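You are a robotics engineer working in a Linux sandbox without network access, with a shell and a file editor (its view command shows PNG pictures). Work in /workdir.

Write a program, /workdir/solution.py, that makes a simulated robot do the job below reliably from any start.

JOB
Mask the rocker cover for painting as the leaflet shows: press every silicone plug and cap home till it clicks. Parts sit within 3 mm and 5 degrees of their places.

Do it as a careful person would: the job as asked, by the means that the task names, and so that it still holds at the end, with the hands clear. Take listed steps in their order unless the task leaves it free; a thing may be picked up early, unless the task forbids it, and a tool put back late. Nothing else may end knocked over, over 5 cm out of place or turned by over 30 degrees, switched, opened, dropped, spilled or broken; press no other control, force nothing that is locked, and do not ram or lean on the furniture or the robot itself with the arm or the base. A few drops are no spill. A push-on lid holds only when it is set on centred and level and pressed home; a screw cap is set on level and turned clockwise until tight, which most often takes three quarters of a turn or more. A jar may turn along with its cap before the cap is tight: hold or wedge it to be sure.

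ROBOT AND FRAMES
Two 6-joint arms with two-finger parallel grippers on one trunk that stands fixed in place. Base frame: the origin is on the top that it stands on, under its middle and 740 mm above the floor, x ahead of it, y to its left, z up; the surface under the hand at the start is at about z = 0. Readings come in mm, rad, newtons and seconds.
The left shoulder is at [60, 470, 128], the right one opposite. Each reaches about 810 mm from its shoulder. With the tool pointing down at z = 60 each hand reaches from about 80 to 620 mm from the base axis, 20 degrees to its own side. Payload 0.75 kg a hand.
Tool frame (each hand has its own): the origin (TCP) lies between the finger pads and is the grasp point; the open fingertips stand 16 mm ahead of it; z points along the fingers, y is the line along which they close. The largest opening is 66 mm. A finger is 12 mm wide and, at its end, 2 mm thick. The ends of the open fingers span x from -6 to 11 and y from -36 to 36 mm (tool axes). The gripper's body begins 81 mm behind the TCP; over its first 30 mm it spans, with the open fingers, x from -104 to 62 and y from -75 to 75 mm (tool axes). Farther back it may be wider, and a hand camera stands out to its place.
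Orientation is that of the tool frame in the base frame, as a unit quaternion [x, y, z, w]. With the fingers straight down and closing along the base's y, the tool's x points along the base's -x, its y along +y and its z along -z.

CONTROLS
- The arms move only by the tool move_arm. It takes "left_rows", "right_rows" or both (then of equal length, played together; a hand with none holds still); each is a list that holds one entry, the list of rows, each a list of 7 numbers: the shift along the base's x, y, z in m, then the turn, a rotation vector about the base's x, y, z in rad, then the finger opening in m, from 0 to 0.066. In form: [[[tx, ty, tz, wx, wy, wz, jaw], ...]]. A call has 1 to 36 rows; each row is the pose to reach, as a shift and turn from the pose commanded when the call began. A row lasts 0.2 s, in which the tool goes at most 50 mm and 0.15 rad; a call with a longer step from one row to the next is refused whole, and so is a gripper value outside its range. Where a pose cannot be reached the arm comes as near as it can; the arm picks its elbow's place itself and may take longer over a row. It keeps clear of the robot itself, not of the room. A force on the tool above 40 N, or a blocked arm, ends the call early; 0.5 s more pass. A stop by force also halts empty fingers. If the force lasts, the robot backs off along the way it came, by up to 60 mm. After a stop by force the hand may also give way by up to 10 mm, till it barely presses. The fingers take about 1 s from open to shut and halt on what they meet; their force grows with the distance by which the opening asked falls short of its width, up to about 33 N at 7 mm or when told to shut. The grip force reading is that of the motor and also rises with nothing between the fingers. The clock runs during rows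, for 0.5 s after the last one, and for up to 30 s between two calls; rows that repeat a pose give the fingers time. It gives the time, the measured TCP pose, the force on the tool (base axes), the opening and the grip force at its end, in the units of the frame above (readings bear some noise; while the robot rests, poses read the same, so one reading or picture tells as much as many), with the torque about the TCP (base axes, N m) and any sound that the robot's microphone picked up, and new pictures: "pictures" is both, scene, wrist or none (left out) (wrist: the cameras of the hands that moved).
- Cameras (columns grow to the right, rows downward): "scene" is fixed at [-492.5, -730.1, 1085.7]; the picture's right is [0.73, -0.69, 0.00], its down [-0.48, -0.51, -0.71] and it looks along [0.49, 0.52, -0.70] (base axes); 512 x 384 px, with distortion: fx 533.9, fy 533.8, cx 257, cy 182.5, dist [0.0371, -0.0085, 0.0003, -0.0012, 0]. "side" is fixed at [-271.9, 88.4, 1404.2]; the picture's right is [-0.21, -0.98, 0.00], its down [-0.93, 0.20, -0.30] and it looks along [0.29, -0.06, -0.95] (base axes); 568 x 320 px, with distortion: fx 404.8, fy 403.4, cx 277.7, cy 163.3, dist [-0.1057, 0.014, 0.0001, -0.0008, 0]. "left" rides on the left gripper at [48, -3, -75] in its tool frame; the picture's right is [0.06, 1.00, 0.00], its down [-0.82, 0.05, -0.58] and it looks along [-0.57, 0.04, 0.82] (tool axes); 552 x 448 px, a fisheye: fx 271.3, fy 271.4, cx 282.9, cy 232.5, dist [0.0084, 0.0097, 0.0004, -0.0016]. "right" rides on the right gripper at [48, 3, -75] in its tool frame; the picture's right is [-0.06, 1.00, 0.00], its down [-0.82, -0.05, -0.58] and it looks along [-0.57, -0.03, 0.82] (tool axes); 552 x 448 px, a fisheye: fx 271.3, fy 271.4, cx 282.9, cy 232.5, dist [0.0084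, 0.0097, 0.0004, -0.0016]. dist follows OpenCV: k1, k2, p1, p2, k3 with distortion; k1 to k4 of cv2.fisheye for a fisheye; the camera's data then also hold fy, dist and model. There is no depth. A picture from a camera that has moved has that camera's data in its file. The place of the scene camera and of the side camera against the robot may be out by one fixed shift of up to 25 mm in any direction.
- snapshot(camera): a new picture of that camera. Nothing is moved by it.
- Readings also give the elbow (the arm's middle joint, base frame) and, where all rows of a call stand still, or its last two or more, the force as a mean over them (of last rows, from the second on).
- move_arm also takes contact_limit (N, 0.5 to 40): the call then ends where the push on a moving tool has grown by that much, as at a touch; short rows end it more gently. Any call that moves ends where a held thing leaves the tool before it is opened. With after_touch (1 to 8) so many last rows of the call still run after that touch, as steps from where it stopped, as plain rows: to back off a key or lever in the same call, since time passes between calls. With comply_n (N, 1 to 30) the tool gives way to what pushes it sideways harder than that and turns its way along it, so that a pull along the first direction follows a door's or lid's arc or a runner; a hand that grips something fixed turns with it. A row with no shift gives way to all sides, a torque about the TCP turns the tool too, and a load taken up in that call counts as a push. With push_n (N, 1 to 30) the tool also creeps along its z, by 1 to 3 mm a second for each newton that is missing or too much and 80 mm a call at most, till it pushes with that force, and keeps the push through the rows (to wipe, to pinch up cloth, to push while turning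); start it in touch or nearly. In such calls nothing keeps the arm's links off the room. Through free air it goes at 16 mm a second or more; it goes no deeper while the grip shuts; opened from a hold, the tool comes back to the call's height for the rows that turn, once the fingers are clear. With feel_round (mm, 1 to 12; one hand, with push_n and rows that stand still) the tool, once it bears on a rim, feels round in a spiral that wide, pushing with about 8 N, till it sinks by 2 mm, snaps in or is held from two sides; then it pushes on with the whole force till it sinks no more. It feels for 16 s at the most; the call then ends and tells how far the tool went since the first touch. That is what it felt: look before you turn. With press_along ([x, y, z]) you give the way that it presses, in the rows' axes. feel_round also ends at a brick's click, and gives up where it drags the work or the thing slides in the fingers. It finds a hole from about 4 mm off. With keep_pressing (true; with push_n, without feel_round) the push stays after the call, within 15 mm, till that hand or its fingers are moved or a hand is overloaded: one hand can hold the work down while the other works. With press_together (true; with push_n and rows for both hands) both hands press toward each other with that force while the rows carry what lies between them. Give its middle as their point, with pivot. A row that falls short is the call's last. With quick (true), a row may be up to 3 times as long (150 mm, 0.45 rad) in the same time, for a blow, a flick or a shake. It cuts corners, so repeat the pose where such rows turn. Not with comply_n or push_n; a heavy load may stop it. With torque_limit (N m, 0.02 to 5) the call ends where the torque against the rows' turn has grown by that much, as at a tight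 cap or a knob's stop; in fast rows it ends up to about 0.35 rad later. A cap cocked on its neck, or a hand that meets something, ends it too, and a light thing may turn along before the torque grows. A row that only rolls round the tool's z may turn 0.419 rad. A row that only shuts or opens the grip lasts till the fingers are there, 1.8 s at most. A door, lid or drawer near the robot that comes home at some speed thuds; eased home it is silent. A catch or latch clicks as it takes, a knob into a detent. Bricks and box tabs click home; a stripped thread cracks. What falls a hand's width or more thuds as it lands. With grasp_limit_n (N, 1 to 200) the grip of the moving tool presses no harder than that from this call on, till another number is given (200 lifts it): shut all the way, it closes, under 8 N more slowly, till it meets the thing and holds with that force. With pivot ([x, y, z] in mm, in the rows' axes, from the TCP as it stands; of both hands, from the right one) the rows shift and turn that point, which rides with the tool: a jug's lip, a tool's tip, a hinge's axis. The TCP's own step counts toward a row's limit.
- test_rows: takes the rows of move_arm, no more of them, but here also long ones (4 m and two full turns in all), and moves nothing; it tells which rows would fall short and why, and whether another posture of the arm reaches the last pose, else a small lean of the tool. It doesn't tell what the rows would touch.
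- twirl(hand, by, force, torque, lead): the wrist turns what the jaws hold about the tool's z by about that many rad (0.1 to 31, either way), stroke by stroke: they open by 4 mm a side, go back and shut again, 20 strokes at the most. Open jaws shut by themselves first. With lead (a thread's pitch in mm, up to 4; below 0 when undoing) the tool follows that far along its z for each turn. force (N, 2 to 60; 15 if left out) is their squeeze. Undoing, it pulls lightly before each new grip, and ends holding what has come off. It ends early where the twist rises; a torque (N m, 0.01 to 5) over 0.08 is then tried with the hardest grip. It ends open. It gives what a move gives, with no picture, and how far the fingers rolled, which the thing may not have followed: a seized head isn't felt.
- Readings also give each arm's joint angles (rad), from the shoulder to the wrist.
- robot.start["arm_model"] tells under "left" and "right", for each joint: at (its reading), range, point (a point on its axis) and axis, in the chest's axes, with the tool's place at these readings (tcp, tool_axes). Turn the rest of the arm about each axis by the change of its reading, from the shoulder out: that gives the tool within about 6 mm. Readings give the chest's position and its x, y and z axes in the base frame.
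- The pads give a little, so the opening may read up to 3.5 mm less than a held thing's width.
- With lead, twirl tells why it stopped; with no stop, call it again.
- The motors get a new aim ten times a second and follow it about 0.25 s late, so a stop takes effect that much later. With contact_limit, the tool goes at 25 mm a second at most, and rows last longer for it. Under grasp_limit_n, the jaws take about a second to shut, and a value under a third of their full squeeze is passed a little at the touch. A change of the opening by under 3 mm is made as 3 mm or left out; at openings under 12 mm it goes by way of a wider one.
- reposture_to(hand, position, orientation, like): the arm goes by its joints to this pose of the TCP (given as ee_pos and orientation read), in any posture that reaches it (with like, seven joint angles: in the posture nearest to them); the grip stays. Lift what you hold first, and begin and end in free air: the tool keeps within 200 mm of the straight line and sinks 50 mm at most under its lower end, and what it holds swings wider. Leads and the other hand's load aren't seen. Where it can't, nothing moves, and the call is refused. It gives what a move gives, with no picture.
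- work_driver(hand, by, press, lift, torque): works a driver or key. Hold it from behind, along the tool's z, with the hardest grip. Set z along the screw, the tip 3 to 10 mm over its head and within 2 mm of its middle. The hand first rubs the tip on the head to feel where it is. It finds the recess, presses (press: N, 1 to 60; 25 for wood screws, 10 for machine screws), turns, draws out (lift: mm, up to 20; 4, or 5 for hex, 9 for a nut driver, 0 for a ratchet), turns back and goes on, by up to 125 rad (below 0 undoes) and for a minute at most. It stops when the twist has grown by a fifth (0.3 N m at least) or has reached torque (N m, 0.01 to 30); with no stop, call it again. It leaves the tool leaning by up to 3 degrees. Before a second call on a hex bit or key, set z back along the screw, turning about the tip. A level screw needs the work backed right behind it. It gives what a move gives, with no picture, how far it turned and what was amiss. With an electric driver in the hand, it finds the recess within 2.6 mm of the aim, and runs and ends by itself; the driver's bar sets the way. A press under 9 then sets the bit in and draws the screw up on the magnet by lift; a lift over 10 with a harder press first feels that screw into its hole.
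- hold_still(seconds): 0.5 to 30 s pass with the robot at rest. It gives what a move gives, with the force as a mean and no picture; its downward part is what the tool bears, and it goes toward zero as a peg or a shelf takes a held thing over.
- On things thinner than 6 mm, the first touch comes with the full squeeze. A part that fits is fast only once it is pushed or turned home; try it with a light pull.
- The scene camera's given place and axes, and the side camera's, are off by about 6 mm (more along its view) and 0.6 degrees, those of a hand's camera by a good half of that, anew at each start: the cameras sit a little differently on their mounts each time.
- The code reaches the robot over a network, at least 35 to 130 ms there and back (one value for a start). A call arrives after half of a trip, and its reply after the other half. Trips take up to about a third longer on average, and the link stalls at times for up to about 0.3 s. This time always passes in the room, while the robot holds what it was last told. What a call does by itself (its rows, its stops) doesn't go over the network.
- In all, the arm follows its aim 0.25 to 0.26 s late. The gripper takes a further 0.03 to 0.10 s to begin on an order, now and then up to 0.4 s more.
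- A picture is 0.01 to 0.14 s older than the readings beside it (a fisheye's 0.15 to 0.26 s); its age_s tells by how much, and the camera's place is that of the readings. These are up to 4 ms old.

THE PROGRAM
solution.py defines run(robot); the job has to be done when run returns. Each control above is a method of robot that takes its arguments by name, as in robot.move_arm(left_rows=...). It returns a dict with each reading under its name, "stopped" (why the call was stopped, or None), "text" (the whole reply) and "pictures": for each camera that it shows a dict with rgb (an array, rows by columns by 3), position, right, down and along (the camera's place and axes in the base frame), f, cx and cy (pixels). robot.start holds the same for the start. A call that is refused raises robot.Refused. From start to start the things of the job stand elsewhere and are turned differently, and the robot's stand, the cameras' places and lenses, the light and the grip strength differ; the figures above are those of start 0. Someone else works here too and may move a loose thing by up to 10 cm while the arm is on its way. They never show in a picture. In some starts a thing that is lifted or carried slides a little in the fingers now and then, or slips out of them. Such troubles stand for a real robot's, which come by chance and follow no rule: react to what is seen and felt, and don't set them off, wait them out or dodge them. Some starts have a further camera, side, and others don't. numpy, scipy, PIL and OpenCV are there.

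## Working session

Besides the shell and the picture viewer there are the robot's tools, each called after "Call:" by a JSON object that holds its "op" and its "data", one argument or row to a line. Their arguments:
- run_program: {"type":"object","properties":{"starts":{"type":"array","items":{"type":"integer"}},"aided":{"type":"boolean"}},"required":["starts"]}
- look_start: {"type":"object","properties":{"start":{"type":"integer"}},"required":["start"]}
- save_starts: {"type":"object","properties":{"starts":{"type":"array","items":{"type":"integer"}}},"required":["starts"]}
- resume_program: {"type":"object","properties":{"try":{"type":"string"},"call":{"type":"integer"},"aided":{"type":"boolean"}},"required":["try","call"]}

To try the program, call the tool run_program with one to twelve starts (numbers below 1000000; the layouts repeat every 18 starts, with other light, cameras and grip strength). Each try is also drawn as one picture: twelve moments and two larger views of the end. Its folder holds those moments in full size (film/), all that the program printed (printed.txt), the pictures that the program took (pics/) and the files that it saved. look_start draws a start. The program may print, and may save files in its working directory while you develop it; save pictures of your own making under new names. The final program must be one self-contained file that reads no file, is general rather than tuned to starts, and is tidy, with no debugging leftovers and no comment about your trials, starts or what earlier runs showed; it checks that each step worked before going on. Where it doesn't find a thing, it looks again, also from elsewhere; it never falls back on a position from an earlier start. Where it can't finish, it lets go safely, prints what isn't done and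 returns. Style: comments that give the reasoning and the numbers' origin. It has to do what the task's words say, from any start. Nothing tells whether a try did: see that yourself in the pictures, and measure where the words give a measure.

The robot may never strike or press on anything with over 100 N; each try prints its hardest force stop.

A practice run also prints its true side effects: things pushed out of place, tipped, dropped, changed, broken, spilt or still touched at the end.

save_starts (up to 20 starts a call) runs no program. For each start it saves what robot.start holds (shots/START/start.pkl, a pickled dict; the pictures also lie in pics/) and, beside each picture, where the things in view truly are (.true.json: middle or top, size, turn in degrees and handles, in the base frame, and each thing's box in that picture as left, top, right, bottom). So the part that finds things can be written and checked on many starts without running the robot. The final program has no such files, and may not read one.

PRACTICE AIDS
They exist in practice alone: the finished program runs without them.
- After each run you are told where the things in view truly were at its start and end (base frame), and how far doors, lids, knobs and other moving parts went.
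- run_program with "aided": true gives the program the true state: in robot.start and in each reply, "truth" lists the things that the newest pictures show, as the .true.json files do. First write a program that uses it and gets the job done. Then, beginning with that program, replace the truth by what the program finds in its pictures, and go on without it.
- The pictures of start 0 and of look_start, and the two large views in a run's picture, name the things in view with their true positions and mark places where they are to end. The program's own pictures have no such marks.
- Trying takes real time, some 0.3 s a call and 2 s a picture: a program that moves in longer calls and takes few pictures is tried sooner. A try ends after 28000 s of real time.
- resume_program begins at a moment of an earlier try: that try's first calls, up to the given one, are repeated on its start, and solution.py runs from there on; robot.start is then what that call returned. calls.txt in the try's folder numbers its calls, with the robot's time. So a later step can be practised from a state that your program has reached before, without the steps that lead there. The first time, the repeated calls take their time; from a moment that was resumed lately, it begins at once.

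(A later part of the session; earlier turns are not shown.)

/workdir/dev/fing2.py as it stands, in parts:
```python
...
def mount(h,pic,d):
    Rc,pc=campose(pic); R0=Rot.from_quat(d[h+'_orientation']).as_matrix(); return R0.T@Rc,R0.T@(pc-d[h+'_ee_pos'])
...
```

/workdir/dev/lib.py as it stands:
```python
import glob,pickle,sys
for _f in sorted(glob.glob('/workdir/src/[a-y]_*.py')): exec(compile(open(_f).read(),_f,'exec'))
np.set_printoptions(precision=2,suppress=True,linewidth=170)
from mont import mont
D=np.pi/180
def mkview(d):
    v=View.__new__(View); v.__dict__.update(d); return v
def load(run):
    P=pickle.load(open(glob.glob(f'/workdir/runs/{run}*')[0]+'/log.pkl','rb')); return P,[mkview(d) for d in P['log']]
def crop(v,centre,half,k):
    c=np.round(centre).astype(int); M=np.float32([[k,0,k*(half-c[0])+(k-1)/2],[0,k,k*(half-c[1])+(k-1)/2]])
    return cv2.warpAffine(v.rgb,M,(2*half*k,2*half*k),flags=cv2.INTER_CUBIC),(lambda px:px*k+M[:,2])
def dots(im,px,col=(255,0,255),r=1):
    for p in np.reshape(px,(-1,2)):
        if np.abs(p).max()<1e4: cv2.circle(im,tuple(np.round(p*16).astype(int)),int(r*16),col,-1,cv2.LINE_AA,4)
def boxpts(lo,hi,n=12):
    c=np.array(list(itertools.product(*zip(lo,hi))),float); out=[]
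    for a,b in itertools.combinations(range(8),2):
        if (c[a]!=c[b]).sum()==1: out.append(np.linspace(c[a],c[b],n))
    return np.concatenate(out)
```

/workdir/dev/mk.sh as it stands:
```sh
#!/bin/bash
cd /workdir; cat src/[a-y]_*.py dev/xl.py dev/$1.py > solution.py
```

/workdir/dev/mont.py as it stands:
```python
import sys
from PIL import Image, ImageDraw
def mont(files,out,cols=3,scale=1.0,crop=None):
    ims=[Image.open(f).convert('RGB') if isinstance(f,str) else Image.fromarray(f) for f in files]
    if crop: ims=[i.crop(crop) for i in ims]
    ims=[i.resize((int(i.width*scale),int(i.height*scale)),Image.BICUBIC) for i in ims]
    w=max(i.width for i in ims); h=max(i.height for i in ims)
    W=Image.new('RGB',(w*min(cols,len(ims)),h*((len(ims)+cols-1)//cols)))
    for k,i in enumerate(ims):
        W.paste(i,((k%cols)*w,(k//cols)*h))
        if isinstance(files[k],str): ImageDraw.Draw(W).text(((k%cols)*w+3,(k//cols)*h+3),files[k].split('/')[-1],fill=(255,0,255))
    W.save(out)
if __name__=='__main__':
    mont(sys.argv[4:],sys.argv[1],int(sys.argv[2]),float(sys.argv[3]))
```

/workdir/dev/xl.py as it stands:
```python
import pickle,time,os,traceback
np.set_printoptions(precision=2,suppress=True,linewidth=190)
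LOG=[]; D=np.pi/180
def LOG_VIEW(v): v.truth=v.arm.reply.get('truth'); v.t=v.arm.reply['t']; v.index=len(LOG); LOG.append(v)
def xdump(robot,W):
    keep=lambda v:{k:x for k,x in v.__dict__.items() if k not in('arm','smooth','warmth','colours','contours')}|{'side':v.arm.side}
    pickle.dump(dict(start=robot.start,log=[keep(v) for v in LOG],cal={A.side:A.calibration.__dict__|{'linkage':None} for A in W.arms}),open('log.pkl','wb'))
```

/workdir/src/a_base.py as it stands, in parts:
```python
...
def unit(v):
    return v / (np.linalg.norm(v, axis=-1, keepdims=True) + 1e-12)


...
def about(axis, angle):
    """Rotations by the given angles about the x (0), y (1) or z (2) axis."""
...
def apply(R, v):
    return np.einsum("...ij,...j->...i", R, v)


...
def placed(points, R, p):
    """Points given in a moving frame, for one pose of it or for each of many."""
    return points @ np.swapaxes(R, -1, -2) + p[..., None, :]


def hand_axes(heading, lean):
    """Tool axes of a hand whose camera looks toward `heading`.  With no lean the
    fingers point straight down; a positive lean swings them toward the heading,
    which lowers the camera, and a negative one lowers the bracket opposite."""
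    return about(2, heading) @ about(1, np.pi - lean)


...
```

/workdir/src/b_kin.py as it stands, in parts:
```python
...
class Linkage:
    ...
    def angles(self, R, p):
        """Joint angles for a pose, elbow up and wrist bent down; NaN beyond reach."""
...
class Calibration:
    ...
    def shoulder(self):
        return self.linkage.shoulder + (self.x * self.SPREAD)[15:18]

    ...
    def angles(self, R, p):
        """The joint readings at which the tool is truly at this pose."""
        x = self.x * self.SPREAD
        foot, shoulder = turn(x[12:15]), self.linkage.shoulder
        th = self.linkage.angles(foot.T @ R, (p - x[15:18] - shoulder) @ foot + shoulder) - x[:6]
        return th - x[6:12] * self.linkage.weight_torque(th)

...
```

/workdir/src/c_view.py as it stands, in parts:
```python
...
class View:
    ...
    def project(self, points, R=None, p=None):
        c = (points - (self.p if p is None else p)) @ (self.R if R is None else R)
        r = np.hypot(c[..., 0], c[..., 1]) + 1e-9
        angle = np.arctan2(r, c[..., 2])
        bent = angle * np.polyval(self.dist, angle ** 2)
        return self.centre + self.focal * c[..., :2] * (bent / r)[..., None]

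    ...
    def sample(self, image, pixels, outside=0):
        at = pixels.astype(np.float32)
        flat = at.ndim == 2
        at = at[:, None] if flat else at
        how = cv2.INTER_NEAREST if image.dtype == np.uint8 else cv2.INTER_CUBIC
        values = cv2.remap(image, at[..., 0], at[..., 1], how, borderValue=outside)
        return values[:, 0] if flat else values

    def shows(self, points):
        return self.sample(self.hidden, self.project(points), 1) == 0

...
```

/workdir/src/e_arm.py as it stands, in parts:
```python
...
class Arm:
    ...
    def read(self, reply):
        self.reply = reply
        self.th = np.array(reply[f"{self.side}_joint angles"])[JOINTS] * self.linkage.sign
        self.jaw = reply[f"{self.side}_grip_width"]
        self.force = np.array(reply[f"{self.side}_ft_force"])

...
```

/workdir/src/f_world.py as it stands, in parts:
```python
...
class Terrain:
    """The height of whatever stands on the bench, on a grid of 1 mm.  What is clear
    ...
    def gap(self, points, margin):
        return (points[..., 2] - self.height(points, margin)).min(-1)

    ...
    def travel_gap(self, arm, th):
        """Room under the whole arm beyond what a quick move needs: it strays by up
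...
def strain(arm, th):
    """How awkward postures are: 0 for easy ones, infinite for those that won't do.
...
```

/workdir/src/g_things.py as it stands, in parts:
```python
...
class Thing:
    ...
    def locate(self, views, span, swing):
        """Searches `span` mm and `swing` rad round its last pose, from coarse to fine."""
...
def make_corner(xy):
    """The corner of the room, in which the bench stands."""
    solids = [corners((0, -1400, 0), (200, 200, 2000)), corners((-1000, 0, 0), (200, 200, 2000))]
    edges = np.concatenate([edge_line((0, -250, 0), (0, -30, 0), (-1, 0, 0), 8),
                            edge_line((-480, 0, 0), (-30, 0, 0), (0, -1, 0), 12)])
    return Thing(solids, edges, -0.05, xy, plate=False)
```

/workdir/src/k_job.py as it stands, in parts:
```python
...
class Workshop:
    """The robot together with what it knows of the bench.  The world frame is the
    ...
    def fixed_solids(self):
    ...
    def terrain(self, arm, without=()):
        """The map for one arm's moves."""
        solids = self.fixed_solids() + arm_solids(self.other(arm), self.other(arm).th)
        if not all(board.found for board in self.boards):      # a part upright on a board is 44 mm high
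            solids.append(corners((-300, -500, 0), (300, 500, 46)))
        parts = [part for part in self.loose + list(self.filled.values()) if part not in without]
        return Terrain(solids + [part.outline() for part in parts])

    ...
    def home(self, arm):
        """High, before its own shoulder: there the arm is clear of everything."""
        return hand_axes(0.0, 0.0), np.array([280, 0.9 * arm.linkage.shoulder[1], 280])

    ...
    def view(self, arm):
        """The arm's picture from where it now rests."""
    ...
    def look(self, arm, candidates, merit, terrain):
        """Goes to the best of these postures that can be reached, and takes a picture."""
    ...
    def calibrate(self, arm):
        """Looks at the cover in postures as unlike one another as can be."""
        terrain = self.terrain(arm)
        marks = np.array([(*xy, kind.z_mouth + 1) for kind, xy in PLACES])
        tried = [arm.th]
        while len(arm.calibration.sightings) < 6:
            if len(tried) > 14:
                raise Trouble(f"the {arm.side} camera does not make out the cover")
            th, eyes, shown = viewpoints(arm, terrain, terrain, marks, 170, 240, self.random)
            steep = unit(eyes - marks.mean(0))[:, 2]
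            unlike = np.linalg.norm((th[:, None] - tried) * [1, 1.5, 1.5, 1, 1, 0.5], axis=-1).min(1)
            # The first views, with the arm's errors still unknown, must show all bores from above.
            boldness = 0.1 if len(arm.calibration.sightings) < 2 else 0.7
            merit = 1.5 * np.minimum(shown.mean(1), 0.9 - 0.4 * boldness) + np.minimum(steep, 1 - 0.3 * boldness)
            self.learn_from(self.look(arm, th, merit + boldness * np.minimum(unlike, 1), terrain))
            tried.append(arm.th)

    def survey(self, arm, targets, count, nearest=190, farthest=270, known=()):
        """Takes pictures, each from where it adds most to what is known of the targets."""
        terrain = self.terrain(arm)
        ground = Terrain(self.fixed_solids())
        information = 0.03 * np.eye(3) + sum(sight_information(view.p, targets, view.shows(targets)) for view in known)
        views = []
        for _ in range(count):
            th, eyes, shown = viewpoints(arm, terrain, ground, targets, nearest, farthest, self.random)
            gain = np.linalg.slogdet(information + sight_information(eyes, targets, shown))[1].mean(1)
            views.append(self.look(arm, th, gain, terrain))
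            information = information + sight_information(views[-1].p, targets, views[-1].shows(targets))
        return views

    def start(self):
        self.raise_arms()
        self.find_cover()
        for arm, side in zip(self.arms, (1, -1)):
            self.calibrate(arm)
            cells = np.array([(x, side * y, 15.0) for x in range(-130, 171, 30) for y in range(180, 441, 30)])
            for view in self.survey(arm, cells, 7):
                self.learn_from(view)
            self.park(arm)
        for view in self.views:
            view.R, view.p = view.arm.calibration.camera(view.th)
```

View /workdir/v/a.png

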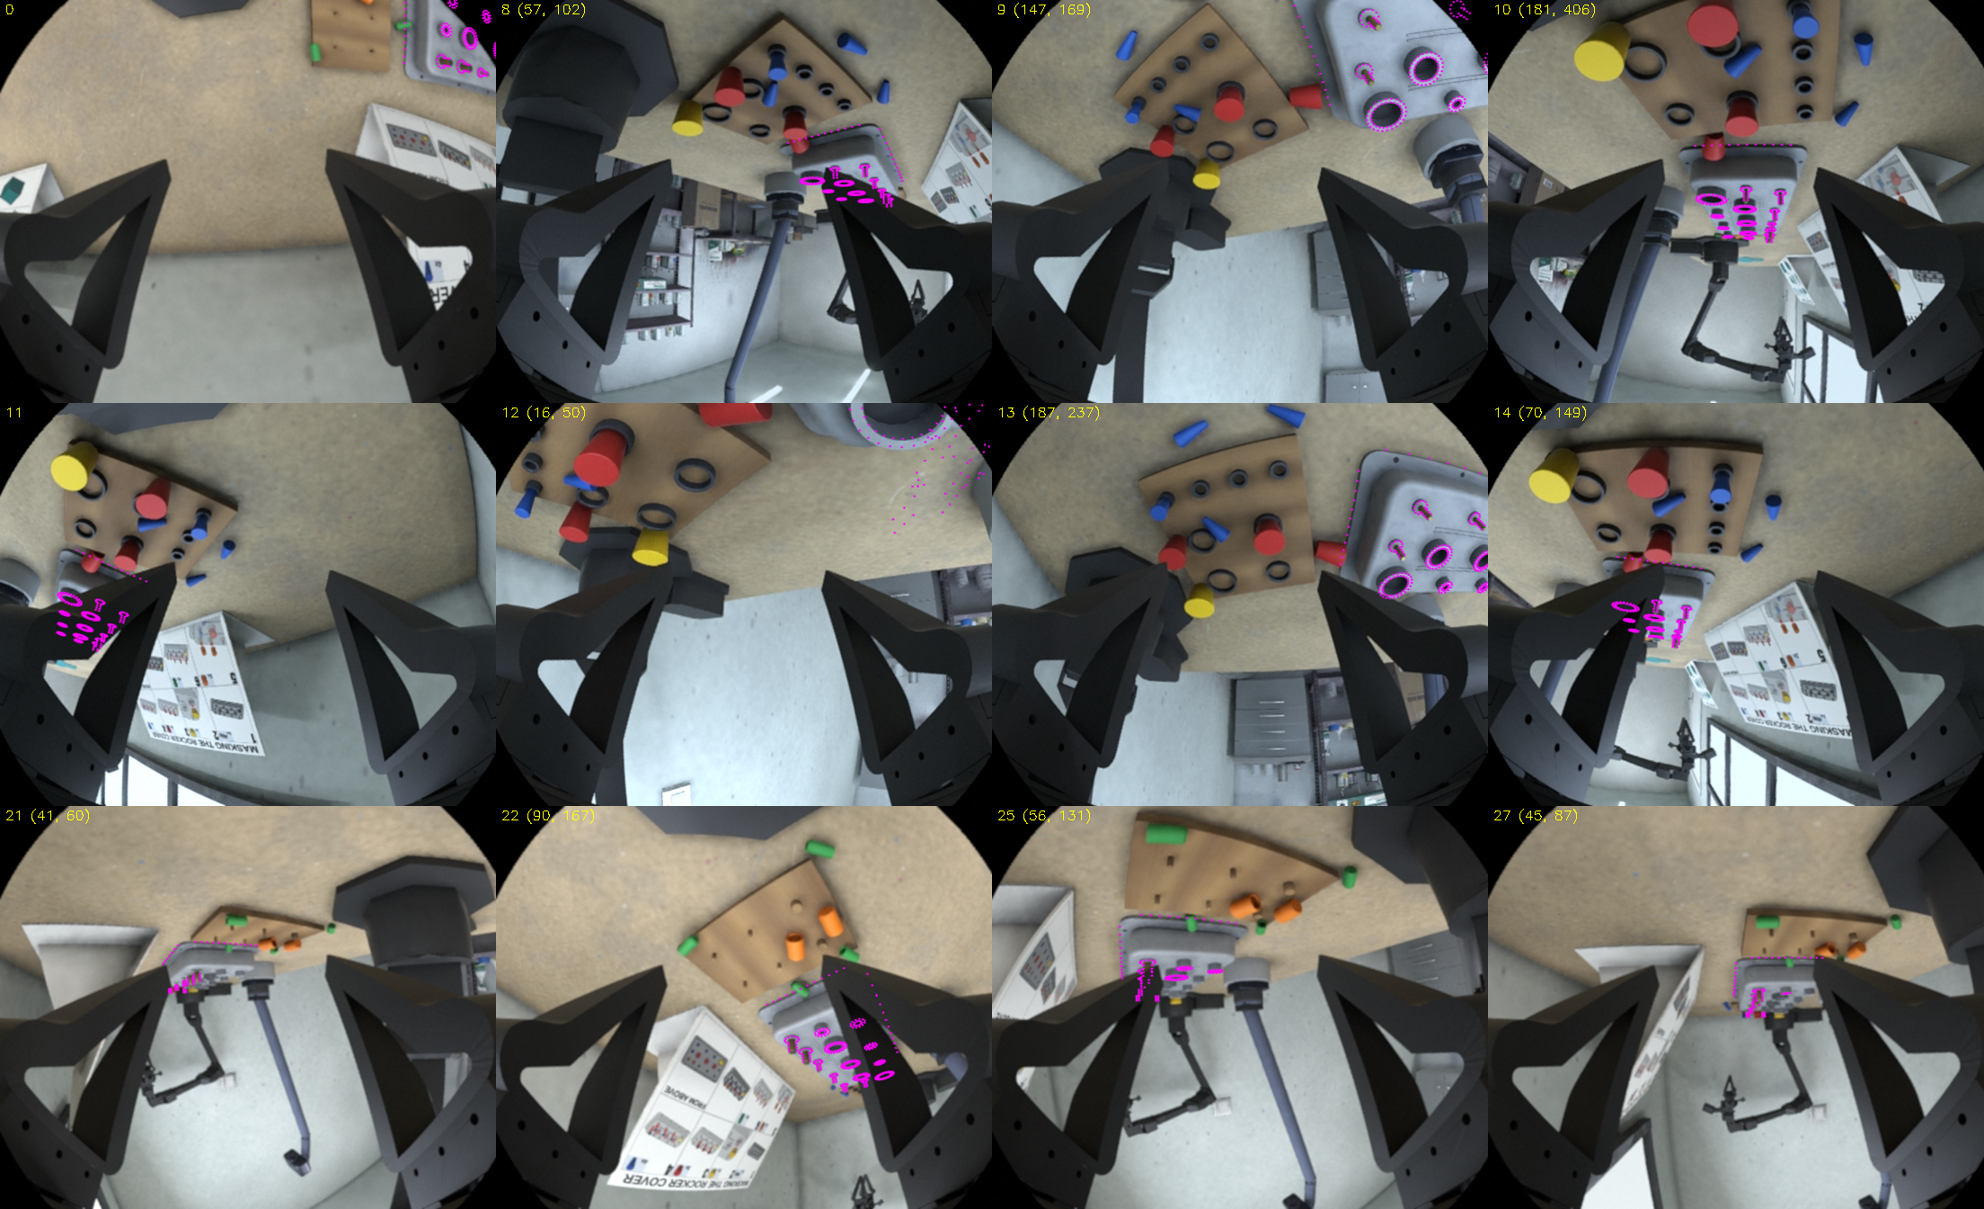

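```bash
cd /workdir; cat > src/i_look.py <<'E'
# ---------------------------------------------------------------------------
# Choosing where to look from
# ---------------------------------------------------------------------------
def in_sight(terrain, eyes, targets):
    """For each eye and target, whether the line between them clears what stands about."""
    rays = unit(eyes[..., None, :] - targets)
    points = targets[:, None] + rays[..., None, :] * np.array([8, 15, 25, 40, 60, 85, 120.0])[:, None]
    return terrain.gap(points, 0) > 0


def viewpoints(arm, terrain, targets, nearest, farthest, random):
    """Clear postures in which the hand's camera faces the targets.  Returns them,
    the camera's places, and which targets each has in the part of the picture that
    the open fingers leave free: a band before their tips, and the gap between them."""
    n = 3000
    R = hand_axes(random.uniform(-np.pi, np.pi, n), random.uniform(-0.7, 1.1, n))
    ray = unit(np.c_[-np.tan(random.uniform(0.05, 0.6, n)), random.uniform(-0.25, 0.25, n), np.ones(n)])
    eyes = targets[random.integers(len(targets), size=n)] - apply(R, ray) * random.uniform(nearest, farthest, (n, 1))
    th = arm.calibration.angles(R, eyes - R @ arm.calibration.mount[1])
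    good = np.flatnonzero(strain(arm, th) < 0.6)
    good = good[terrain.travel_gap(arm, th[good]) > 0]
    local = unit(targets - eyes[good, None]) @ R[good]
    bearing, aside = np.arctan2(-local[..., 0], local[..., 2]), np.abs(local[..., 1])
    return th[good], eyes[good], (bearing > -0.1) & np.where(bearing < 0.38, aside < 0.62, (bearing < 0.9) & (aside < 0.24))


def sight_information(eyes, targets, shown):
    """What a picture tells about each target's place: much across the line of sight
    and nothing along it, falling with the square of the distance (1 at 200 mm)."""
    rays = eyes[..., None, :] - targets
    weight = shown * 200.0 ** 2 / (rays ** 2).sum(-1)
    rays = unit(rays)
    return weight[..., None, None] * (np.eye(3) - rays[..., :, None] * rays[..., None, :])


def steep_enough(eyes, targets):
    """From under 35 degrees, parts hide one another; the worth of a view rises up to 55."""
    return np.clip((unit(eyes[..., None, :] - targets)[..., 2] - 0.55) / 0.27, 0, 1)
E
python - <<'E'
s=open('/workdir/src/k_job.py').read()
s=s.replace("viewpoints(arm, terrain, terrain, marks,","viewpoints(arm, terrain, marks,")
a=s.index("        ground = Terrain"); b=s.index("    def start(")
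s=s[:a]+'''        screens = Terrain(self.fixed_solids())

        def worth(eyes, shown):
            return sight_information(eyes, targets, shown * in_sight(screens, eyes, targets) * steep_enough(eyes, targets))

        views = list(known)
        for _ in range(count):
            so_far = 0.03 * np.eye(3) + sum(worth(view.p, view.shows(targets)) for view in views)
            th, eyes, shown = viewpoints(arm, terrain, targets, nearest, farthest, self.random)
            views.append(self.look(arm, th, np.linalg.slogdet(so_far + worth(eyes, shown))[1].mean(1), terrain))
        return views[len(known):]

'''+s[b:]
open('/workdir/src/k_job.py','w').write(s)
E
dev/mk.sh e14
```

```text
(no output)
```

Call:
{"op": "run_program", "data": {
  "starts": [18,20,22,25,27,31,35],
  "aided": true
}}

```text
start 18: the program ran to its end; ended at 116 s after 35 calls; force stops 0; side effects: none; picture: runs/018_start18/film.png
truly, at the start (base frame, mm): yellow filler plug middle [85.0, 337.0, 28.0], turned 65.0 degrees; red well plug middle [139.0, 182.0, 12.0], turned 165.0 degrees; red well plug middle [165.0, 347.0, 28.0], turned -156.0 degrees; red well plug middle [175.0, 250.0, 28.0], turned -80.0 degrees; blue thread plug middle [217.0, 345.0, 27.0], turned -80.0 degrees; blue thread plug middle [284.0, 231.0, 6.0], turned -59.0 degrees; blue thread plug middle [180.0, 303.0, 18.0], turned -14.0 degrees; blue thread plug middle [276.0, 310.0, 6.0], turned -158.0 degrees; orange stub cap middle [140.0, -262.0, 21.0], turned -1.0 degrees; orange stub cap middle [94.0, -271.0, 21.0], turned -27.0 degrees; green stud cap middle [172.0, -190.0, 9.0], turned 47.0 degrees; green stud cap middle [68.0, -335.0, 6.0], turned -137.0 degrees; green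 stud cap middle [93.0, -215.0, 18.0], turned -154.0 degrees; green stud cap middle [228.0, -332.0, 18.0], turned -85.0 degrees; masking leaflet middle [433.0, -48.0, 133.0], turned -100.0 degrees; rocker cover middle [170.0, -10.0, 34.0], turned -90.0 degrees
truly, at the end (base frame, mm): yellow filler plug middle [85.0, 337.0, 28.0], turned 65.0 degrees; red well plug middle [139.0, 182.0, 12.0], turned 165.0 degrees; red well plug middle [165.0, 347.0, 28.0], turned -156.0 degrees; red well plug middle [175.0, 250.0, 28.0], turned -80.0 degrees; blue thread plug middle [217.0, 345.0, 27.0], turned -80.0 degrees; blue thread plug middle [284.0, 231.0, 6.0], turned -59.0 degrees; blue thread plug middle [180.0, 303.0, 18.0], turned -14.0 degrees; blue thread plug middle [276.0, 310.0, 6.0], turned -158.0 degrees; orange stub cap middle [140.0, -262.0, 21.0], turned -1.0 degrees; orange stub cap middle [94.0, -271.0, 21.0], turned -27.0 degrees; green stud cap middle [172.0, -190.0, 9.0], turned 47.0 degrees; green stud cap middle [68.0, -335.0, 6.0], turned -137.0 degrees; green stud cap middle [93.0, -215.0, 18.0], turned -154.0 degrees; green stud cap middle [228.0, -332.0, 18.0], turned -85.0 degrees; cap board middle [165.0, -273.0, 11.0], turned -90.0 degrees; plug board middle [165.0, 281.0, 10.0], turned -80.0 degrees
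[None, None, (270, 309), (356, 398), (349, 395), (296, 335), (319, 366), (247, 282), (230, 298), (133, 188), None, None, None, (210, 247), (62, 83), (327, 403), (324, 400), (243, 323), (308, 381), (329, 395), (308, 390), (260, 411), (159, 189), (218, 407), None, None, (78, 97), (92, 178)] 46.403849601745605

start 20: the program ran to its end; ended at 124 s after 38 calls; force stops 0; side effects: none; picture: runs/018_start20/film.png
truly, at the start (base frame, mm): yellow filler plug middle [347.0, 370.0, 16.0], turned 104.0 degrees; red well plug middle [166.0, 288.0, 28.0], turned -90.0 degrees; red well plug middle [229.0, 358.0, 28.0], turned -90.0 degrees; red well plug middle [174.0, 225.0, 15.0], turned 121.0 degrees; blue thread plug middle [234.0, 289.0, 27.0], turned 121.0 degrees; blue thread plug middle [240.0, 251.0, 18.0], turned 137.0 degrees; blue thread plug middle [260.0, 406.0, 6.0], turned 67.0 degrees; blue thread plug middle [166.0, 357.0, 18.0], turned -128.0 degrees; orange stub cap middle [225.0, -278.0, 21.0], turned 74.0 degrees; orange stub cap middle [97.0, -268.0, 9.0], turned 7.0 degrees; green stud cap middle [324.0, -265.0, 6.0], turned -32.0 degrees; green stud cap middle [273.0, -274.0, 18.0], turned 87.0 degrees; green stud cap middle [245.0, -237.0, 18.0], turned 65.0 degrees; green stud cap middle [185.0, -282.0, 18.0], turned 121.0 degrees; plug board middle [224.0, 320.0, 10.0], turned -90.0 degrees; cap board middle [219.0, -225.0, 11.0], turned -90.0 degrees
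truly, at the end (base frame, mm): yellow filler plug middle [347.0, 370.0, 16.0], turned 104.0 degrees; red well plug middle [166.0, 288.0, 28.0], turned -90.0 degrees; red well plug middle [229.0, 358.0, 28.0], turned -90.0 degrees; red well plug middle [174.0, 225.0, 15.0], turned 121.0 degrees; blue thread plug middle [234.0, 289.0, 27.0], turned 121.0 degrees; blue thread plug middle [240.0, 251.0, 18.0], turned 137.0 degrees; blue thread plug middle [260.0, 406.0, 6.0], turned 67.0 degrees; blue thread plug middle [166.0, 357.0, 18.0], turned -128.0 degrees; orange stub cap middle [225.0, -278.0, 21.0], turned 74.0 degrees; orange stub cap middle [97.0, -268.0, 9.0], turned 7.0 degrees; green stud cap middle [324.0, -265.0, 6.0], turned -32.0 degrees; green stud cap middle [273.0, -274.0, 18.0], turned 87.0 degrees; green stud cap middle [245.0, -237.0, 18.0], turned 65.0 degrees; green stud cap middle [185.0, -282.0, 18.0], turned 121.0 degrees; plug board middle [224.0, 320.0, 10.0], turned -90.0 degrees; cap board middle [219.0, -225.0, 11.0], turned -90.0 degrees
[None, None, (277, 306), (358, 399), (350, 395), (300, 342), (349, 381), (348, 395), (173, 268), (226, 371), None, (178, 226), None, None, (53, 68), (365, 401), (321, 358), (360, 401), (349, 399), (274, 305), (315, 357), (352, 411), (165, 183), (313, 407), (29, 31), None, (75, 95), (45, 57)] 49.05461025238037

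start 22: the program ran to its end; ended at 123 s after 37 calls; force stops 0; side effects: none; picture: runs/018_start22/film.png
truly, at the start (base frame, mm): yellow filler plug middle [161.0, 300.0, 16.0], turned -60.0 degrees; red well plug middle [274.0, 176.0, 15.0], turned 137.0 degrees; red well plug middle [279.0, 308.0, 28.0], turned -90.0 degrees; red well plug middle [359.0, 235.0, 28.0], turned -25.0 degrees; blue thread plug middle [192.0, 382.0, 6.0], turned -102.0 degrees; blue thread plug middle [336.0, 288.0, 27.0], turned -90.0 degrees; blue thread plug middle [244.0, 407.0, 6.0], turned -94.0 degrees; blue thread plug middle [318.0, 335.0, 18.0], turned 76.0 degrees; orange stub cap middle [351.0, -296.0, 21.0], turned 140.0 degrees; orange stub cap middle [224.0, -350.0, 9.0], turned -82.0 degrees; green stud cap middle [274.0, -247.0, 24.0], turned -90.0 degrees; green stud cap middle [258.0, -329.0, 18.0], turned 118.0 degrees; green stud cap middle [338.0, -259.0, 18.0], turned 173.0 degrees; green stud cap middle [193.0, -290.0, 18.0], turned 88.0 degrees; rocker cover middle [270.0, -10.0, 34.0], turned -90.0 degrees; plug board middle [274.0, 270.0, 10.0], turned -90.0 degrees
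truly, at the end (base frame, mm): yellow filler plug middle [161.0, 300.0, 16.0], turned -60.0 degrees; red well plug middle [274.0, 176.0, 15.0], turned 137.0 degrees; red well plug middle [279.0, 308.0, 28.0], turned -90.0 degrees; red well plug middle [359.0, 235.0, 28.0], turned -25.0 degrees; blue thread plug middle [192.0, 382.0, 6.0], turned -102.0 degrees; blue thread plug middle [336.0, 288.0, 27.0], turned -90.0 degrees; blue thread plug middle [244.0, 407.0, 6.0], turned -94.0 degrees; blue thread plug middle [318.0, 335.0, 18.0], turned 76.0 degrees; orange stub cap middle [351.0, -296.0, 21.0], turned 140.0 degrees; orange stub cap middle [224.0, -350.0, 9.0], turned -82.0 degrees; green stud cap middle [274.0, -247.0, 24.0], turned -90.0 degrees; green stud cap middle [258.0, -329.0, 18.0], turned 118.0 degrees; green stud cap middle [338.0, -259.0, 18.0], turned 173.0 degrees; green stud cap middle [193.0, -290.0, 18.0], turned 88.0 degrees; cap board middle [269.0, -275.0, 11.0], turned -90.0 degrees; plug board middle [274.0, 270.0, 10.0], turned -90.0 degrees
[None, None, None, (269, 292), (365, 399), (248, 292), (372, 401), (340, 368), (340, 380), (326, 407), (141, 237), (267, 386), (276, 404), (72, 102), (50, 97), (66, 137), (357, 400), (361, 400), (343, 382), (353, 399), (360, 403), (318, 365), (358, 411), None, None, (101, 121), (296, 398), (63, 102), (31, 41)] 51.75709247589111

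start 25: the program ran to its end; ended at 129 s after 39 calls; force stops 0; side effects: none; picture: runs/018_start25/film.png
truly, at the start (base frame, mm): yellow filler plug middle [162.0, 376.0, 16.0], turned -83.0 degrees; red well plug middle [386.0, 259.0, 12.0], turned 84.0 degrees; red well plug middle [279.0, 358.0, 28.0], turned -90.0 degrees; red well plug middle [269.0, 228.0, 14.0], turned 121.0 degrees; blue thread plug middle [336.0, 222.0, 6.0], turned 118.0 degrees; blue thread plug middle [240.0, 401.0, 14.0], turned 70.0 degrees; blue thread plug middle [291.0, 321.0, 18.0], turned 27.0 degrees; blue thread plug middle [181.0, 214.0, 6.0], turned 69.0 degrees; orange stub cap middle [288.0, -144.0, 13.0], turned 94.0 degrees; orange stub cap middle [232.0, -176.0, 21.0], turned -95.0 degrees; green stud cap middle [264.0, -281.0, 18.0], turned 12.0 degrees; green stud cap middle [233.0, -218.0, 18.0], turned -124.0 degrees; green stud cap middle [184.0, -274.0, 18.0], turned 90.0 degrees; green stud cap middle [363.0, -313.0, 6.0], turned 115.0 degrees; masking leaflet middle [530.0, -24.0, 133.0], turned -88.0 degrees; rocker cover middle [270.0, 40.0, 34.0], turned -90.0 degrees
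truly, at the end (base frame, mm): yellow filler plug middle [162.0, 376.0, 16.0], turned -83.0 degrees; red well plug middle [386.0, 259.0, 12.0], turned 84.0 degrees; red well plug middle [279.0, 358.0, 28.0], turned -90.0 degrees; red well plug middle [269.0, 228.0, 14.0], turned 121.0 degrees; blue thread plug middle [336.0, 222.0, 6.0], turned 118.0 degrees; blue thread plug middle [240.0, 401.0, 14.0], turned 70.0 degrees; blue thread plug middle [291.0, 321.0, 18.0], turned 27.0 degrees; blue thread plug middle [181.0, 214.0, 6.0], turned 69.0 degrees; orange stub cap middle [288.0, -144.0, 13.0], turned 94.0 degrees; orange stub cap middle [232.0, -176.0, 21.0], turned -95.0 degrees; green stud cap middle [264.0, -281.0, 18.0], turned 12.0 degrees; green stud cap middle [233.0, -218.0, 18.0], turned -124.0 degrees; green stud cap middle [184.0, -274.0, 18.0], turned 90.0 degrees; green stud cap middle [363.0, -313.0, 6.0], turned 115.0 degrees; plug board middle [274.0, 320.0, 10.0], turned -90.0 degrees; cap board middle [269.0, -225.0, 11.0], turned -90.0 degrees
[None, None, None, (270, 302), (354, 398), (328, 384), (353, 388), (257, 290), (328, 367), (137, 174), (205, 392), None, (60, 88), (102, 114), (61, 92), (228, 401), (359, 399), (308, 358), (362, 413), (323, 374), (337, 386), (328, 363), (297, 412), None, (28, 32), None, (50, 59), (48, 57), None] 51.785747051239014

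start 27: the program ran to its end; ended at 123 s after 36 calls; force stops 0; side effects: none; picture: runs/018_start27/film.png
truly, at the start (base frame, mm): yellow filler plug middle [150.0, 340.0, 16.0], turned -83.0 degrees; red well plug middle [209.0, 206.0, 28.0], turned 85.0 degrees; red well plug middle [255.0, 268.0, 28.0], turned 163.0 degrees; red well plug middle [268.0, 208.0, 28.0], turned 151.0 degrees; blue thread plug middle [359.0, 299.0, 18.0], turned -76.0 degrees; blue thread plug middle [350.0, 207.0, 18.0], turned 38.0 degrees; blue thread plug middle [301.0, 259.0, 18.0], turned 24.0 degrees; blue thread plug middle [354.0, 255.0, 18.0], turned 137.0 degrees; orange stub cap middle [210.0, -221.0, 21.0], turned -137.0 degrees; orange stub cap middle [350.0, -323.0, 21.0], turned 150.0 degrees; green stud cap middle [221.0, -282.0, 18.0], turned 134.0 degrees; green stud cap middle [304.0, -279.0, 18.0], turned 153.0 degrees; green stud cap middle [281.0, -348.0, 6.0], turned -86.0 degrees; green stud cap middle [338.0, -189.0, 6.0], turned -91.0 degrees; rocker cover middle [270.0, -10.0, 34.0], turned -90.0 degrees; plug board middle [274.0, 270.0, 10.0], turned -90.0 degrees
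truly, at the end (base frame, mm): yellow filler plug middle [150.0, 340.0, 16.0], turned -83.0 degrees; red well plug middle [209.0, 206.0, 28.0], turned 85.0 degrees; red well plug middle [255.0, 268.0, 28.0], turned 163.0 degrees; red well plug middle [268.0, 208.0, 28.0], turned 151.0 degrees; blue thread plug middle [359.0, 299.0, 18.0], turned -76.0 degrees; blue thread plug middle [350.0, 207.0, 18.0], turned 38.0 degrees; blue thread plug middle [301.0, 259.0, 18.0], turned 24.0 degrees; blue thread plug middle [354.0, 255.0, 18.0], turned 137.0 degrees; orange stub cap middle [210.0, -221.0, 21.0], turned -137.0 degrees; orange stub cap middle [350.0, -323.0, 21.0], turned 150.0 degrees; green stud cap middle [221.0, -282.0, 18.0], turned 134.0 degrees; green stud cap middle [304.0, -279.0, 18.0], turned 153.0 degrees; green stud cap middle [281.0, -348.0, 6.0], turned -86.0 degrees; green stud cap middle [338.0, -189.0, 6.0], turned -91.0 degrees; cap board middle [269.0, -275.0, 11.0], turned -90.0 degrees; plug board middle [274.0, 270.0, 10.0], turned -90.0 degrees
[None, None, None, (274, 304), (357, 399), (253, 302), (334, 387), (332, 383), (334, 389), (282, 406), (153, 198), (202, 407), (48, 72), (95, 105), (214, 401), (67, 92), (366, 399), (361, 402), (337, 382), (365, 398), (266, 296), (356, 391), (353, 411), None, None, (32, 33), (264, 374), (54, 89), (46, 58)] 50.02443766593933

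start 31: the program ran to its end; ended at 127 s after 36 calls; force stops 0; side effects: none; picture: runs/018_start31/film.png
truly, at the start (base frame, mm): yellow filler plug middle [266.0, 358.0, 28.0], turned -90.0 degrees; red well plug middle [349.0, 334.0, 28.0], turned -15.0 degrees; red well plug middle [299.0, 228.0, 14.0], turned -120.0 degrees; red well plug middle [412.0, 364.0, 28.0], turned 26.0 degrees; blue thread plug middle [318.0, 422.0, 6.0], turned -54.0 degrees; blue thread plug middle [274.0, 407.0, 6.0], turned 124.0 degrees; blue thread plug middle [223.0, 381.0, 6.0], turned 159.0 degrees; blue thread plug middle [362.0, 231.0, 6.0], turned -61.0 degrees; orange stub cap middle [418.0, -192.0, 9.0], turned -2.0 degrees; orange stub cap middle [259.0, -259.0, 21.0], turned 93.0 degrees; green stud cap middle [441.0, -272.0, 6.0], turned 80.0 degrees; green stud cap middle [376.0, -207.0, 18.0], turned 43.0 degrees; green stud cap middle [335.0, -293.0, 6.0], turned -107.0 degrees; green stud cap middle [272.0, -151.0, 6.0], turned 104.0 degrees; rocker cover middle [320.0, 40.0, 34.0], turned -90.0 degrees; plug board middle [324.0, 320.0, 10.0], turned -90.0 degrees
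truly, at the end (base frame, mm): yellow filler plug middle [266.0, 358.0, 28.0], turned -90.0 degrees; red well plug middle [349.0, 334.0, 28.0], turned -15.0 degrees; red well plug middle [299.0, 228.0, 14.0], turned -120.0 degrees; red well plug middle [412.0, 364.0, 28.0], turned 26.0 degrees; blue thread plug middle [318.0, 422.0, 6.0], turned -54.0 degrees; blue thread plug middle [274.0, 407.0, 6.0], turned 124.0 degrees; blue thread plug middle [223.0, 381.0, 6.0], turned 159.0 degrees; blue thread plug middle [362.0, 231.0, 6.0], turned -61.0 degrees; orange stub cap middle [418.0, -192.0, 9.0], turned -2.0 degrees; orange stub cap middle [259.0, -259.0, 21.0], turned 93.0 degrees; green stud cap middle [441.0, -272.0, 6.0], turned 80.0 degrees; green stud cap middle [376.0, -207.0, 18.0], turned 43.0 degrees; green stud cap middle [335.0, -293.0, 6.0], turned -107.0 degrees; green stud cap middle [272.0, -151.0, 6.0], turned 104.0 degrees; plug board middle [324.0, 320.0, 10.0], turned -90.0 degrees; cap board middle [324.0, -224.0, 11.0], turned -86.0 degrees
[None, None, (340, 382), (349, 390), (323, 360), (322, 361), (258, 294), (331, 361), (128, 164), (158, 323), None, (22, 44), None, (128, 168), None, (344, 400), (344, 400), (328, 392), (296, 347), (282, 328), (337, 380), (237, 412), (35, 45), (178, 237), (78, 97), (212, 355), (54, 68), None] 48.963523149490356

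start 35: the program ran to its end; ended at 121 s after 35 calls; force stops 0; side effects: none; picture: runs/018_start35/film.png
truly, at the start (base frame, mm): yellow filler plug middle [216.0, 308.0, 28.0], turned -90.0 degrees; red well plug middle [216.0, 238.0, 28.0], turned -90.0 degrees; red well plug middle [352.0, 301.0, 28.0], turned 166.0 degrees; red well plug middle [279.0, 238.0, 28.0], turned -90.0 degrees; blue thread plug middle [363.0, 358.0, 15.0], turned 84.0 degrees; blue thread plug middle [237.0, 172.0, 6.0], turned -146.0 degrees; blue thread plug middle [204.0, 167.0, 6.0], turned 99.0 degrees; blue thread plug middle [311.0, 389.0, 6.0], turned 96.0 degrees; orange stub cap middle [298.0, -216.0, 21.0], turned -173.0 degrees; orange stub cap middle [421.0, -291.0, 9.0], turned 8.0 degrees; green stud cap middle [281.0, -344.0, 13.0], turned -89.0 degrees; green stud cap middle [346.0, -263.0, 18.0], turned -26.0 degrees; green stud cap middle [216.0, -192.0, 6.0], turned 56.0 degrees; green stud cap middle [194.0, -195.0, 6.0], turned 57.0 degrees; plug board middle [274.0, 270.0, 10.0], turned -90.0 degrees; rocker cover middle [270.0, -10.0, 34.0], turned -90.0 degrees
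truly, at the end (base frame, mm): yellow filler plug middle [216.0, 308.0, 28.0], turned -90.0 degrees; red well plug middle [216.0, 238.0, 28.0], turned -90.0 degrees; red well plug middle [352.0, 301.0, 28.0], turned 166.0 degrees; red well plug middle [279.0, 238.0, 28.0], turned -90.0 degrees; blue thread plug middle [363.0, 358.0, 15.0], turned 84.0 degrees; blue thread plug middle [237.0, 172.0, 6.0], turned -146.0 degrees; blue thread plug middle [204.0, 167.0, 6.0], turned 99.0 degrees; blue thread plug middle [311.0, 389.0, 6.0], turned 96.0 degrees; orange stub cap middle [298.0, -216.0, 21.0], turned -173.0 degrees; orange stub cap middle [421.0, -291.0, 9.0], turned 8.0 degrees; green stud cap middle [281.0, -344.0, 13.0], turned -89.0 degrees; green stud cap middle [346.0, -263.0, 18.0], turned -26.0 degrees; green stud cap middle [216.0, -192.0, 6.0], turned 56.0 degrees; green stud cap middle [194.0, -195.0, 6.0], turned 57.0 degrees; cap board middle [269.0, -275.0, 11.0], turned -90.0 degrees; plug board middle [274.0, 270.0, 10.0], turned -90.0 degrees
[None, None, None, (282, 308), (360, 399), (256, 302), (349, 380), (362, 401), (291, 331), (326, 407), (145, 174), (243, 407), (44, 55), (81, 89), (70, 88), (271, 400), (368, 400), (361, 401), (303, 333), (308, 345), (366, 398), (318, 351), (361, 411), None, None, (31, 32), (298, 391), (103, 120), None] 49.09469985961914
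```

```bash
cd /workdir/dev; cat >> lib.py <<'E'
import time,types
def LOG_VIEW(v): pass
def offline(run):
    P,V=load(run); W=Workshop(types.SimpleNamespace(start=P['start']))
    for A in W.arms:
        lk=A.linkage; A.calibration.__dict__.update(P['cal'][A.side]); A.calibration.linkage=lk; A.th=lk.angles(*W.home(A))
    for v in V: v.arm=W.arms[v.side=='right']
    W.views=V; W.corner=make_corner((400,W.arms[0].calibration.shoulder()[1]+110))
    T={}
    for v in V:
        for t in v.truth or []: T.setdefault((t['name'],tuple(t['centre'])),t)
    C=np.array([t['centre'] for t in T.values() if t['name']=='rocker cover'][0])*[1,1,0]
    for t in T.values(): t['c']=np.array(t['centre'])-C
    return W,V,list(T.values())
RUNS=[f'018_start{s}' for s in (18,20,22,25,27,31,35)]
E
cat > w6.py <<'E'
from lib import *
S={}
for run in RUNS:
    W,V,T=offline(run); t0=time.time(); out=[]
    for thing,name,span,swing in ((W.boards[0],'plug board',(40,40),0.3),(W.boards[1],'cap board',(40,40),0.3),(W.leaflet,'masking leaflet',(70,150),0.3),(W.corner,'',(90,60),0)):
        vs=sorted(V,key=lambda v:-v.shows(placed(thing.edges[:,:3],thing.R,thing.p)).sum()/np.linalg.norm(v.p-thing.p)**0.5)[:8]
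        ok=thing.locate(vs,span,swing); t=[t for t in T if t['name']==name]
        c=thing.p+(thing.R@[96.5,0,0] if thing is W.leaflet else 0)
        out.append(f"{ok} {thing.quality[0]:.0f}/{thing.quality[1]} {np.round((c-t[0]['c'])[:2] if t else c[:2],1)} {thing.yaw/D-(t[0]['yaw']+90 if t else 0):.1f}")
    print(run,' | '.join(out),'%.1f'%(time.time()-t0))
    for v in V:
        hsv=cv2.cvtColor(v.smooth/255,cv2.COLOR_RGB2HSV)
        for t in T:
            k=t['name'].split()[0]
            c=t['c']*[1,1,0]+[0,0,12] if 'board' in t['name'] else t['c']
            if k in('rocker','masking') or np.linalg.norm(c-v.p)>300 or unit(v.p-c)[2]<0.7 or not v.shows(c[None])[0]: continue
            px=np.round(v.project(c+([30,0,0] if 'board' in t['name'] else 0))).astype(int).clip(0,[551,447]); S.setdefault(k,[]).append(hsv[px[1],px[0]])
for k,a in S.items():
    a=np.array(a); a[:,0]=(a[:,0]+60)%360-60; print(k,len(a),np.percentile(a,[2,10,50,90,98],axis=0).T.tolist().__repr__().replace('0000','') if 0 else [np.round(np.percentile(a[:,i],[2,10,50,90,98]),2).tolist() for i in range(3)])
E
python w6.py
```

```text
018_start18 True 59/194 [0. 1.] -0.3 | True 64/190 [0. 0.] -0.6 | True 41/127 [-0.  0.] -0.1 | False -0/116 [400. 591.] 0.0 0.8
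018_start20 True 71/195 [-1.  1.] 0.0 | True 68/186 [-1.  0.] 0.0 | True 69/160 [0.4 0.3] 0.1 | False -3/90 [400.  538.5] 0.0 0.8
018_start22 True 51/196 [-1.  0.] 0.0 | True 45/204 [ 0. -1.] 0.0 | True 39/148 [1.1 0.3] -0.3 | False 6/49 [400. 591.] 0.0 0.7
018_start25 True 51/194 [-1.  1.] 0.0 | True 61/199 [ 0. -1.] 0.0 | True 30/116 [ 1.5 -0.4] -0.4 | False -4/92 [400.  543.5] 0.0 0.7
018_start27 True 39/199 [0. 0.] 0.5 | True 62/195 [0. 0.] 0.0 | True 35/148 [0.7 0. ] 0.2 | True 7/43 [421.  605.3] 0.0 0.7
018_start31 True 57/191 [-1.  0.] 0.0 | True 56/185 [0. 0.] -0.5 | True 48/142 [ 0.4 -0.4] -0.6 | False 2/100 [400.  542.6] 0.0 0.8
018_start35 True 66/198 [-1.  0.] 0.0 | True 55/202 [-1.  0.] 0.0 | True 43/127 [2.3 1.3] -0.4 | False 2/69 [400.  589.2] 0.0 0.7
green 151 [[121.07, 123.09, 128.65, 132.7, 133.73], [0.46, 0.47, 0.51, 0.54, 0.56], [0.38, 0.48, 0.67, 0.78, 0.92]]
yellow 37 [[46.84, 47.31, 48.29, 54.84, 55.87], [0.59, 0.68, 0.74, 0.79, 0.8], [0.75, 0.79, 0.88, 1.0, 1.0]]
red 110 [[-2.23, -1.08, 1.09, 2.12, 3.01], [0.57, 0.61, 0.69, 0.75, 0.81], [0.4, 0.59, 0.72, 0.84, 0.93]]
blue 145 [[220.28, 220.71, 221.39, 222.22, 224.14], [0.59, 0.63, 0.7, 0.75, 0.77], [0.33, 0.51, 0.67, 0.77, 0.82]]
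plug 48 [[-0.71, 25.86, 29.77, 35.93, 253.78], [0.09, 0.25, 0.4, 0.44, 0.61], [0.14, 0.39, 0.54, 0.64, 0.81]]
orange 70 [[23.98, 24.98, 26.41, 31.46, 36.99], [0.48, 0.59, 0.7, 0.76, 0.81], [0.65, 0.73, 0.95, 1.0, 1.0]]
cap 47 [[27.34, 28.39, 30.05, 33.99, 127.83], [0.34, 0.35, 0.37, 0.47, 0.5], [0.28, 0.39, 0.6, 0.77, 0.85]]
```

```bash
cd /workdir/dev; cat > w7.py <<'E'
from lib import *
ims=[]
for run in RUNS[:5]:
    W,V,T=offline(run)
    ys=np.array([540,570,590,598,604,610,616,625,640,680.]); G=np.stack(np.broadcast_arrays(np.arange(-50,350,20.)[:,None],ys[None],0.),-1)
    for v in V:
        w=v.sample(v.warmth,v.project(G),np.nan); n=np.isfinite(w).all(1)
        if n.sum()>8 and v.p[1]>200: print(run[-2:],v.index,np.round(v.p),n.sum(),np.round(np.median(w[n],0)*100),np.round(np.median(v.sample(v.smooth,v.project(G)).mean(-1)[n],0)))
    ims.append(V[1].rgb)
mont(ims,'../v/a.png',5,0.7)
E
python w7.py
```

```text
18 1 [ 64. 429. 359.] 13 [ 5.  5.  5.  5.  2. -5. -5. -5. -5. -5.] [123. 122. 107.  98.  87. 100. 132. 156. 168. 171.]
20 1 [  9. 380. 362.] 11 [12. 11. 11. 11.  9.  2.  1.  1.  1.  1.] [129. 124. 112. 103.  92.  95. 120. 148. 165. 169.]
22 1 [-39. 434. 364.] 9 [11. 11. 11. 11.  9.  1.  1.  1.  1.  1.] [135. 128. 114. 102.  93.  97. 132. 156. 170. 176.]
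27 1 [-36. 434. 351.] 9 [11. 11. 11. 11.  9.  2.  1.  1.  1.  1.] [133. 126. 110. 103.  92.  88. 124. 151. 164. 169.]
```

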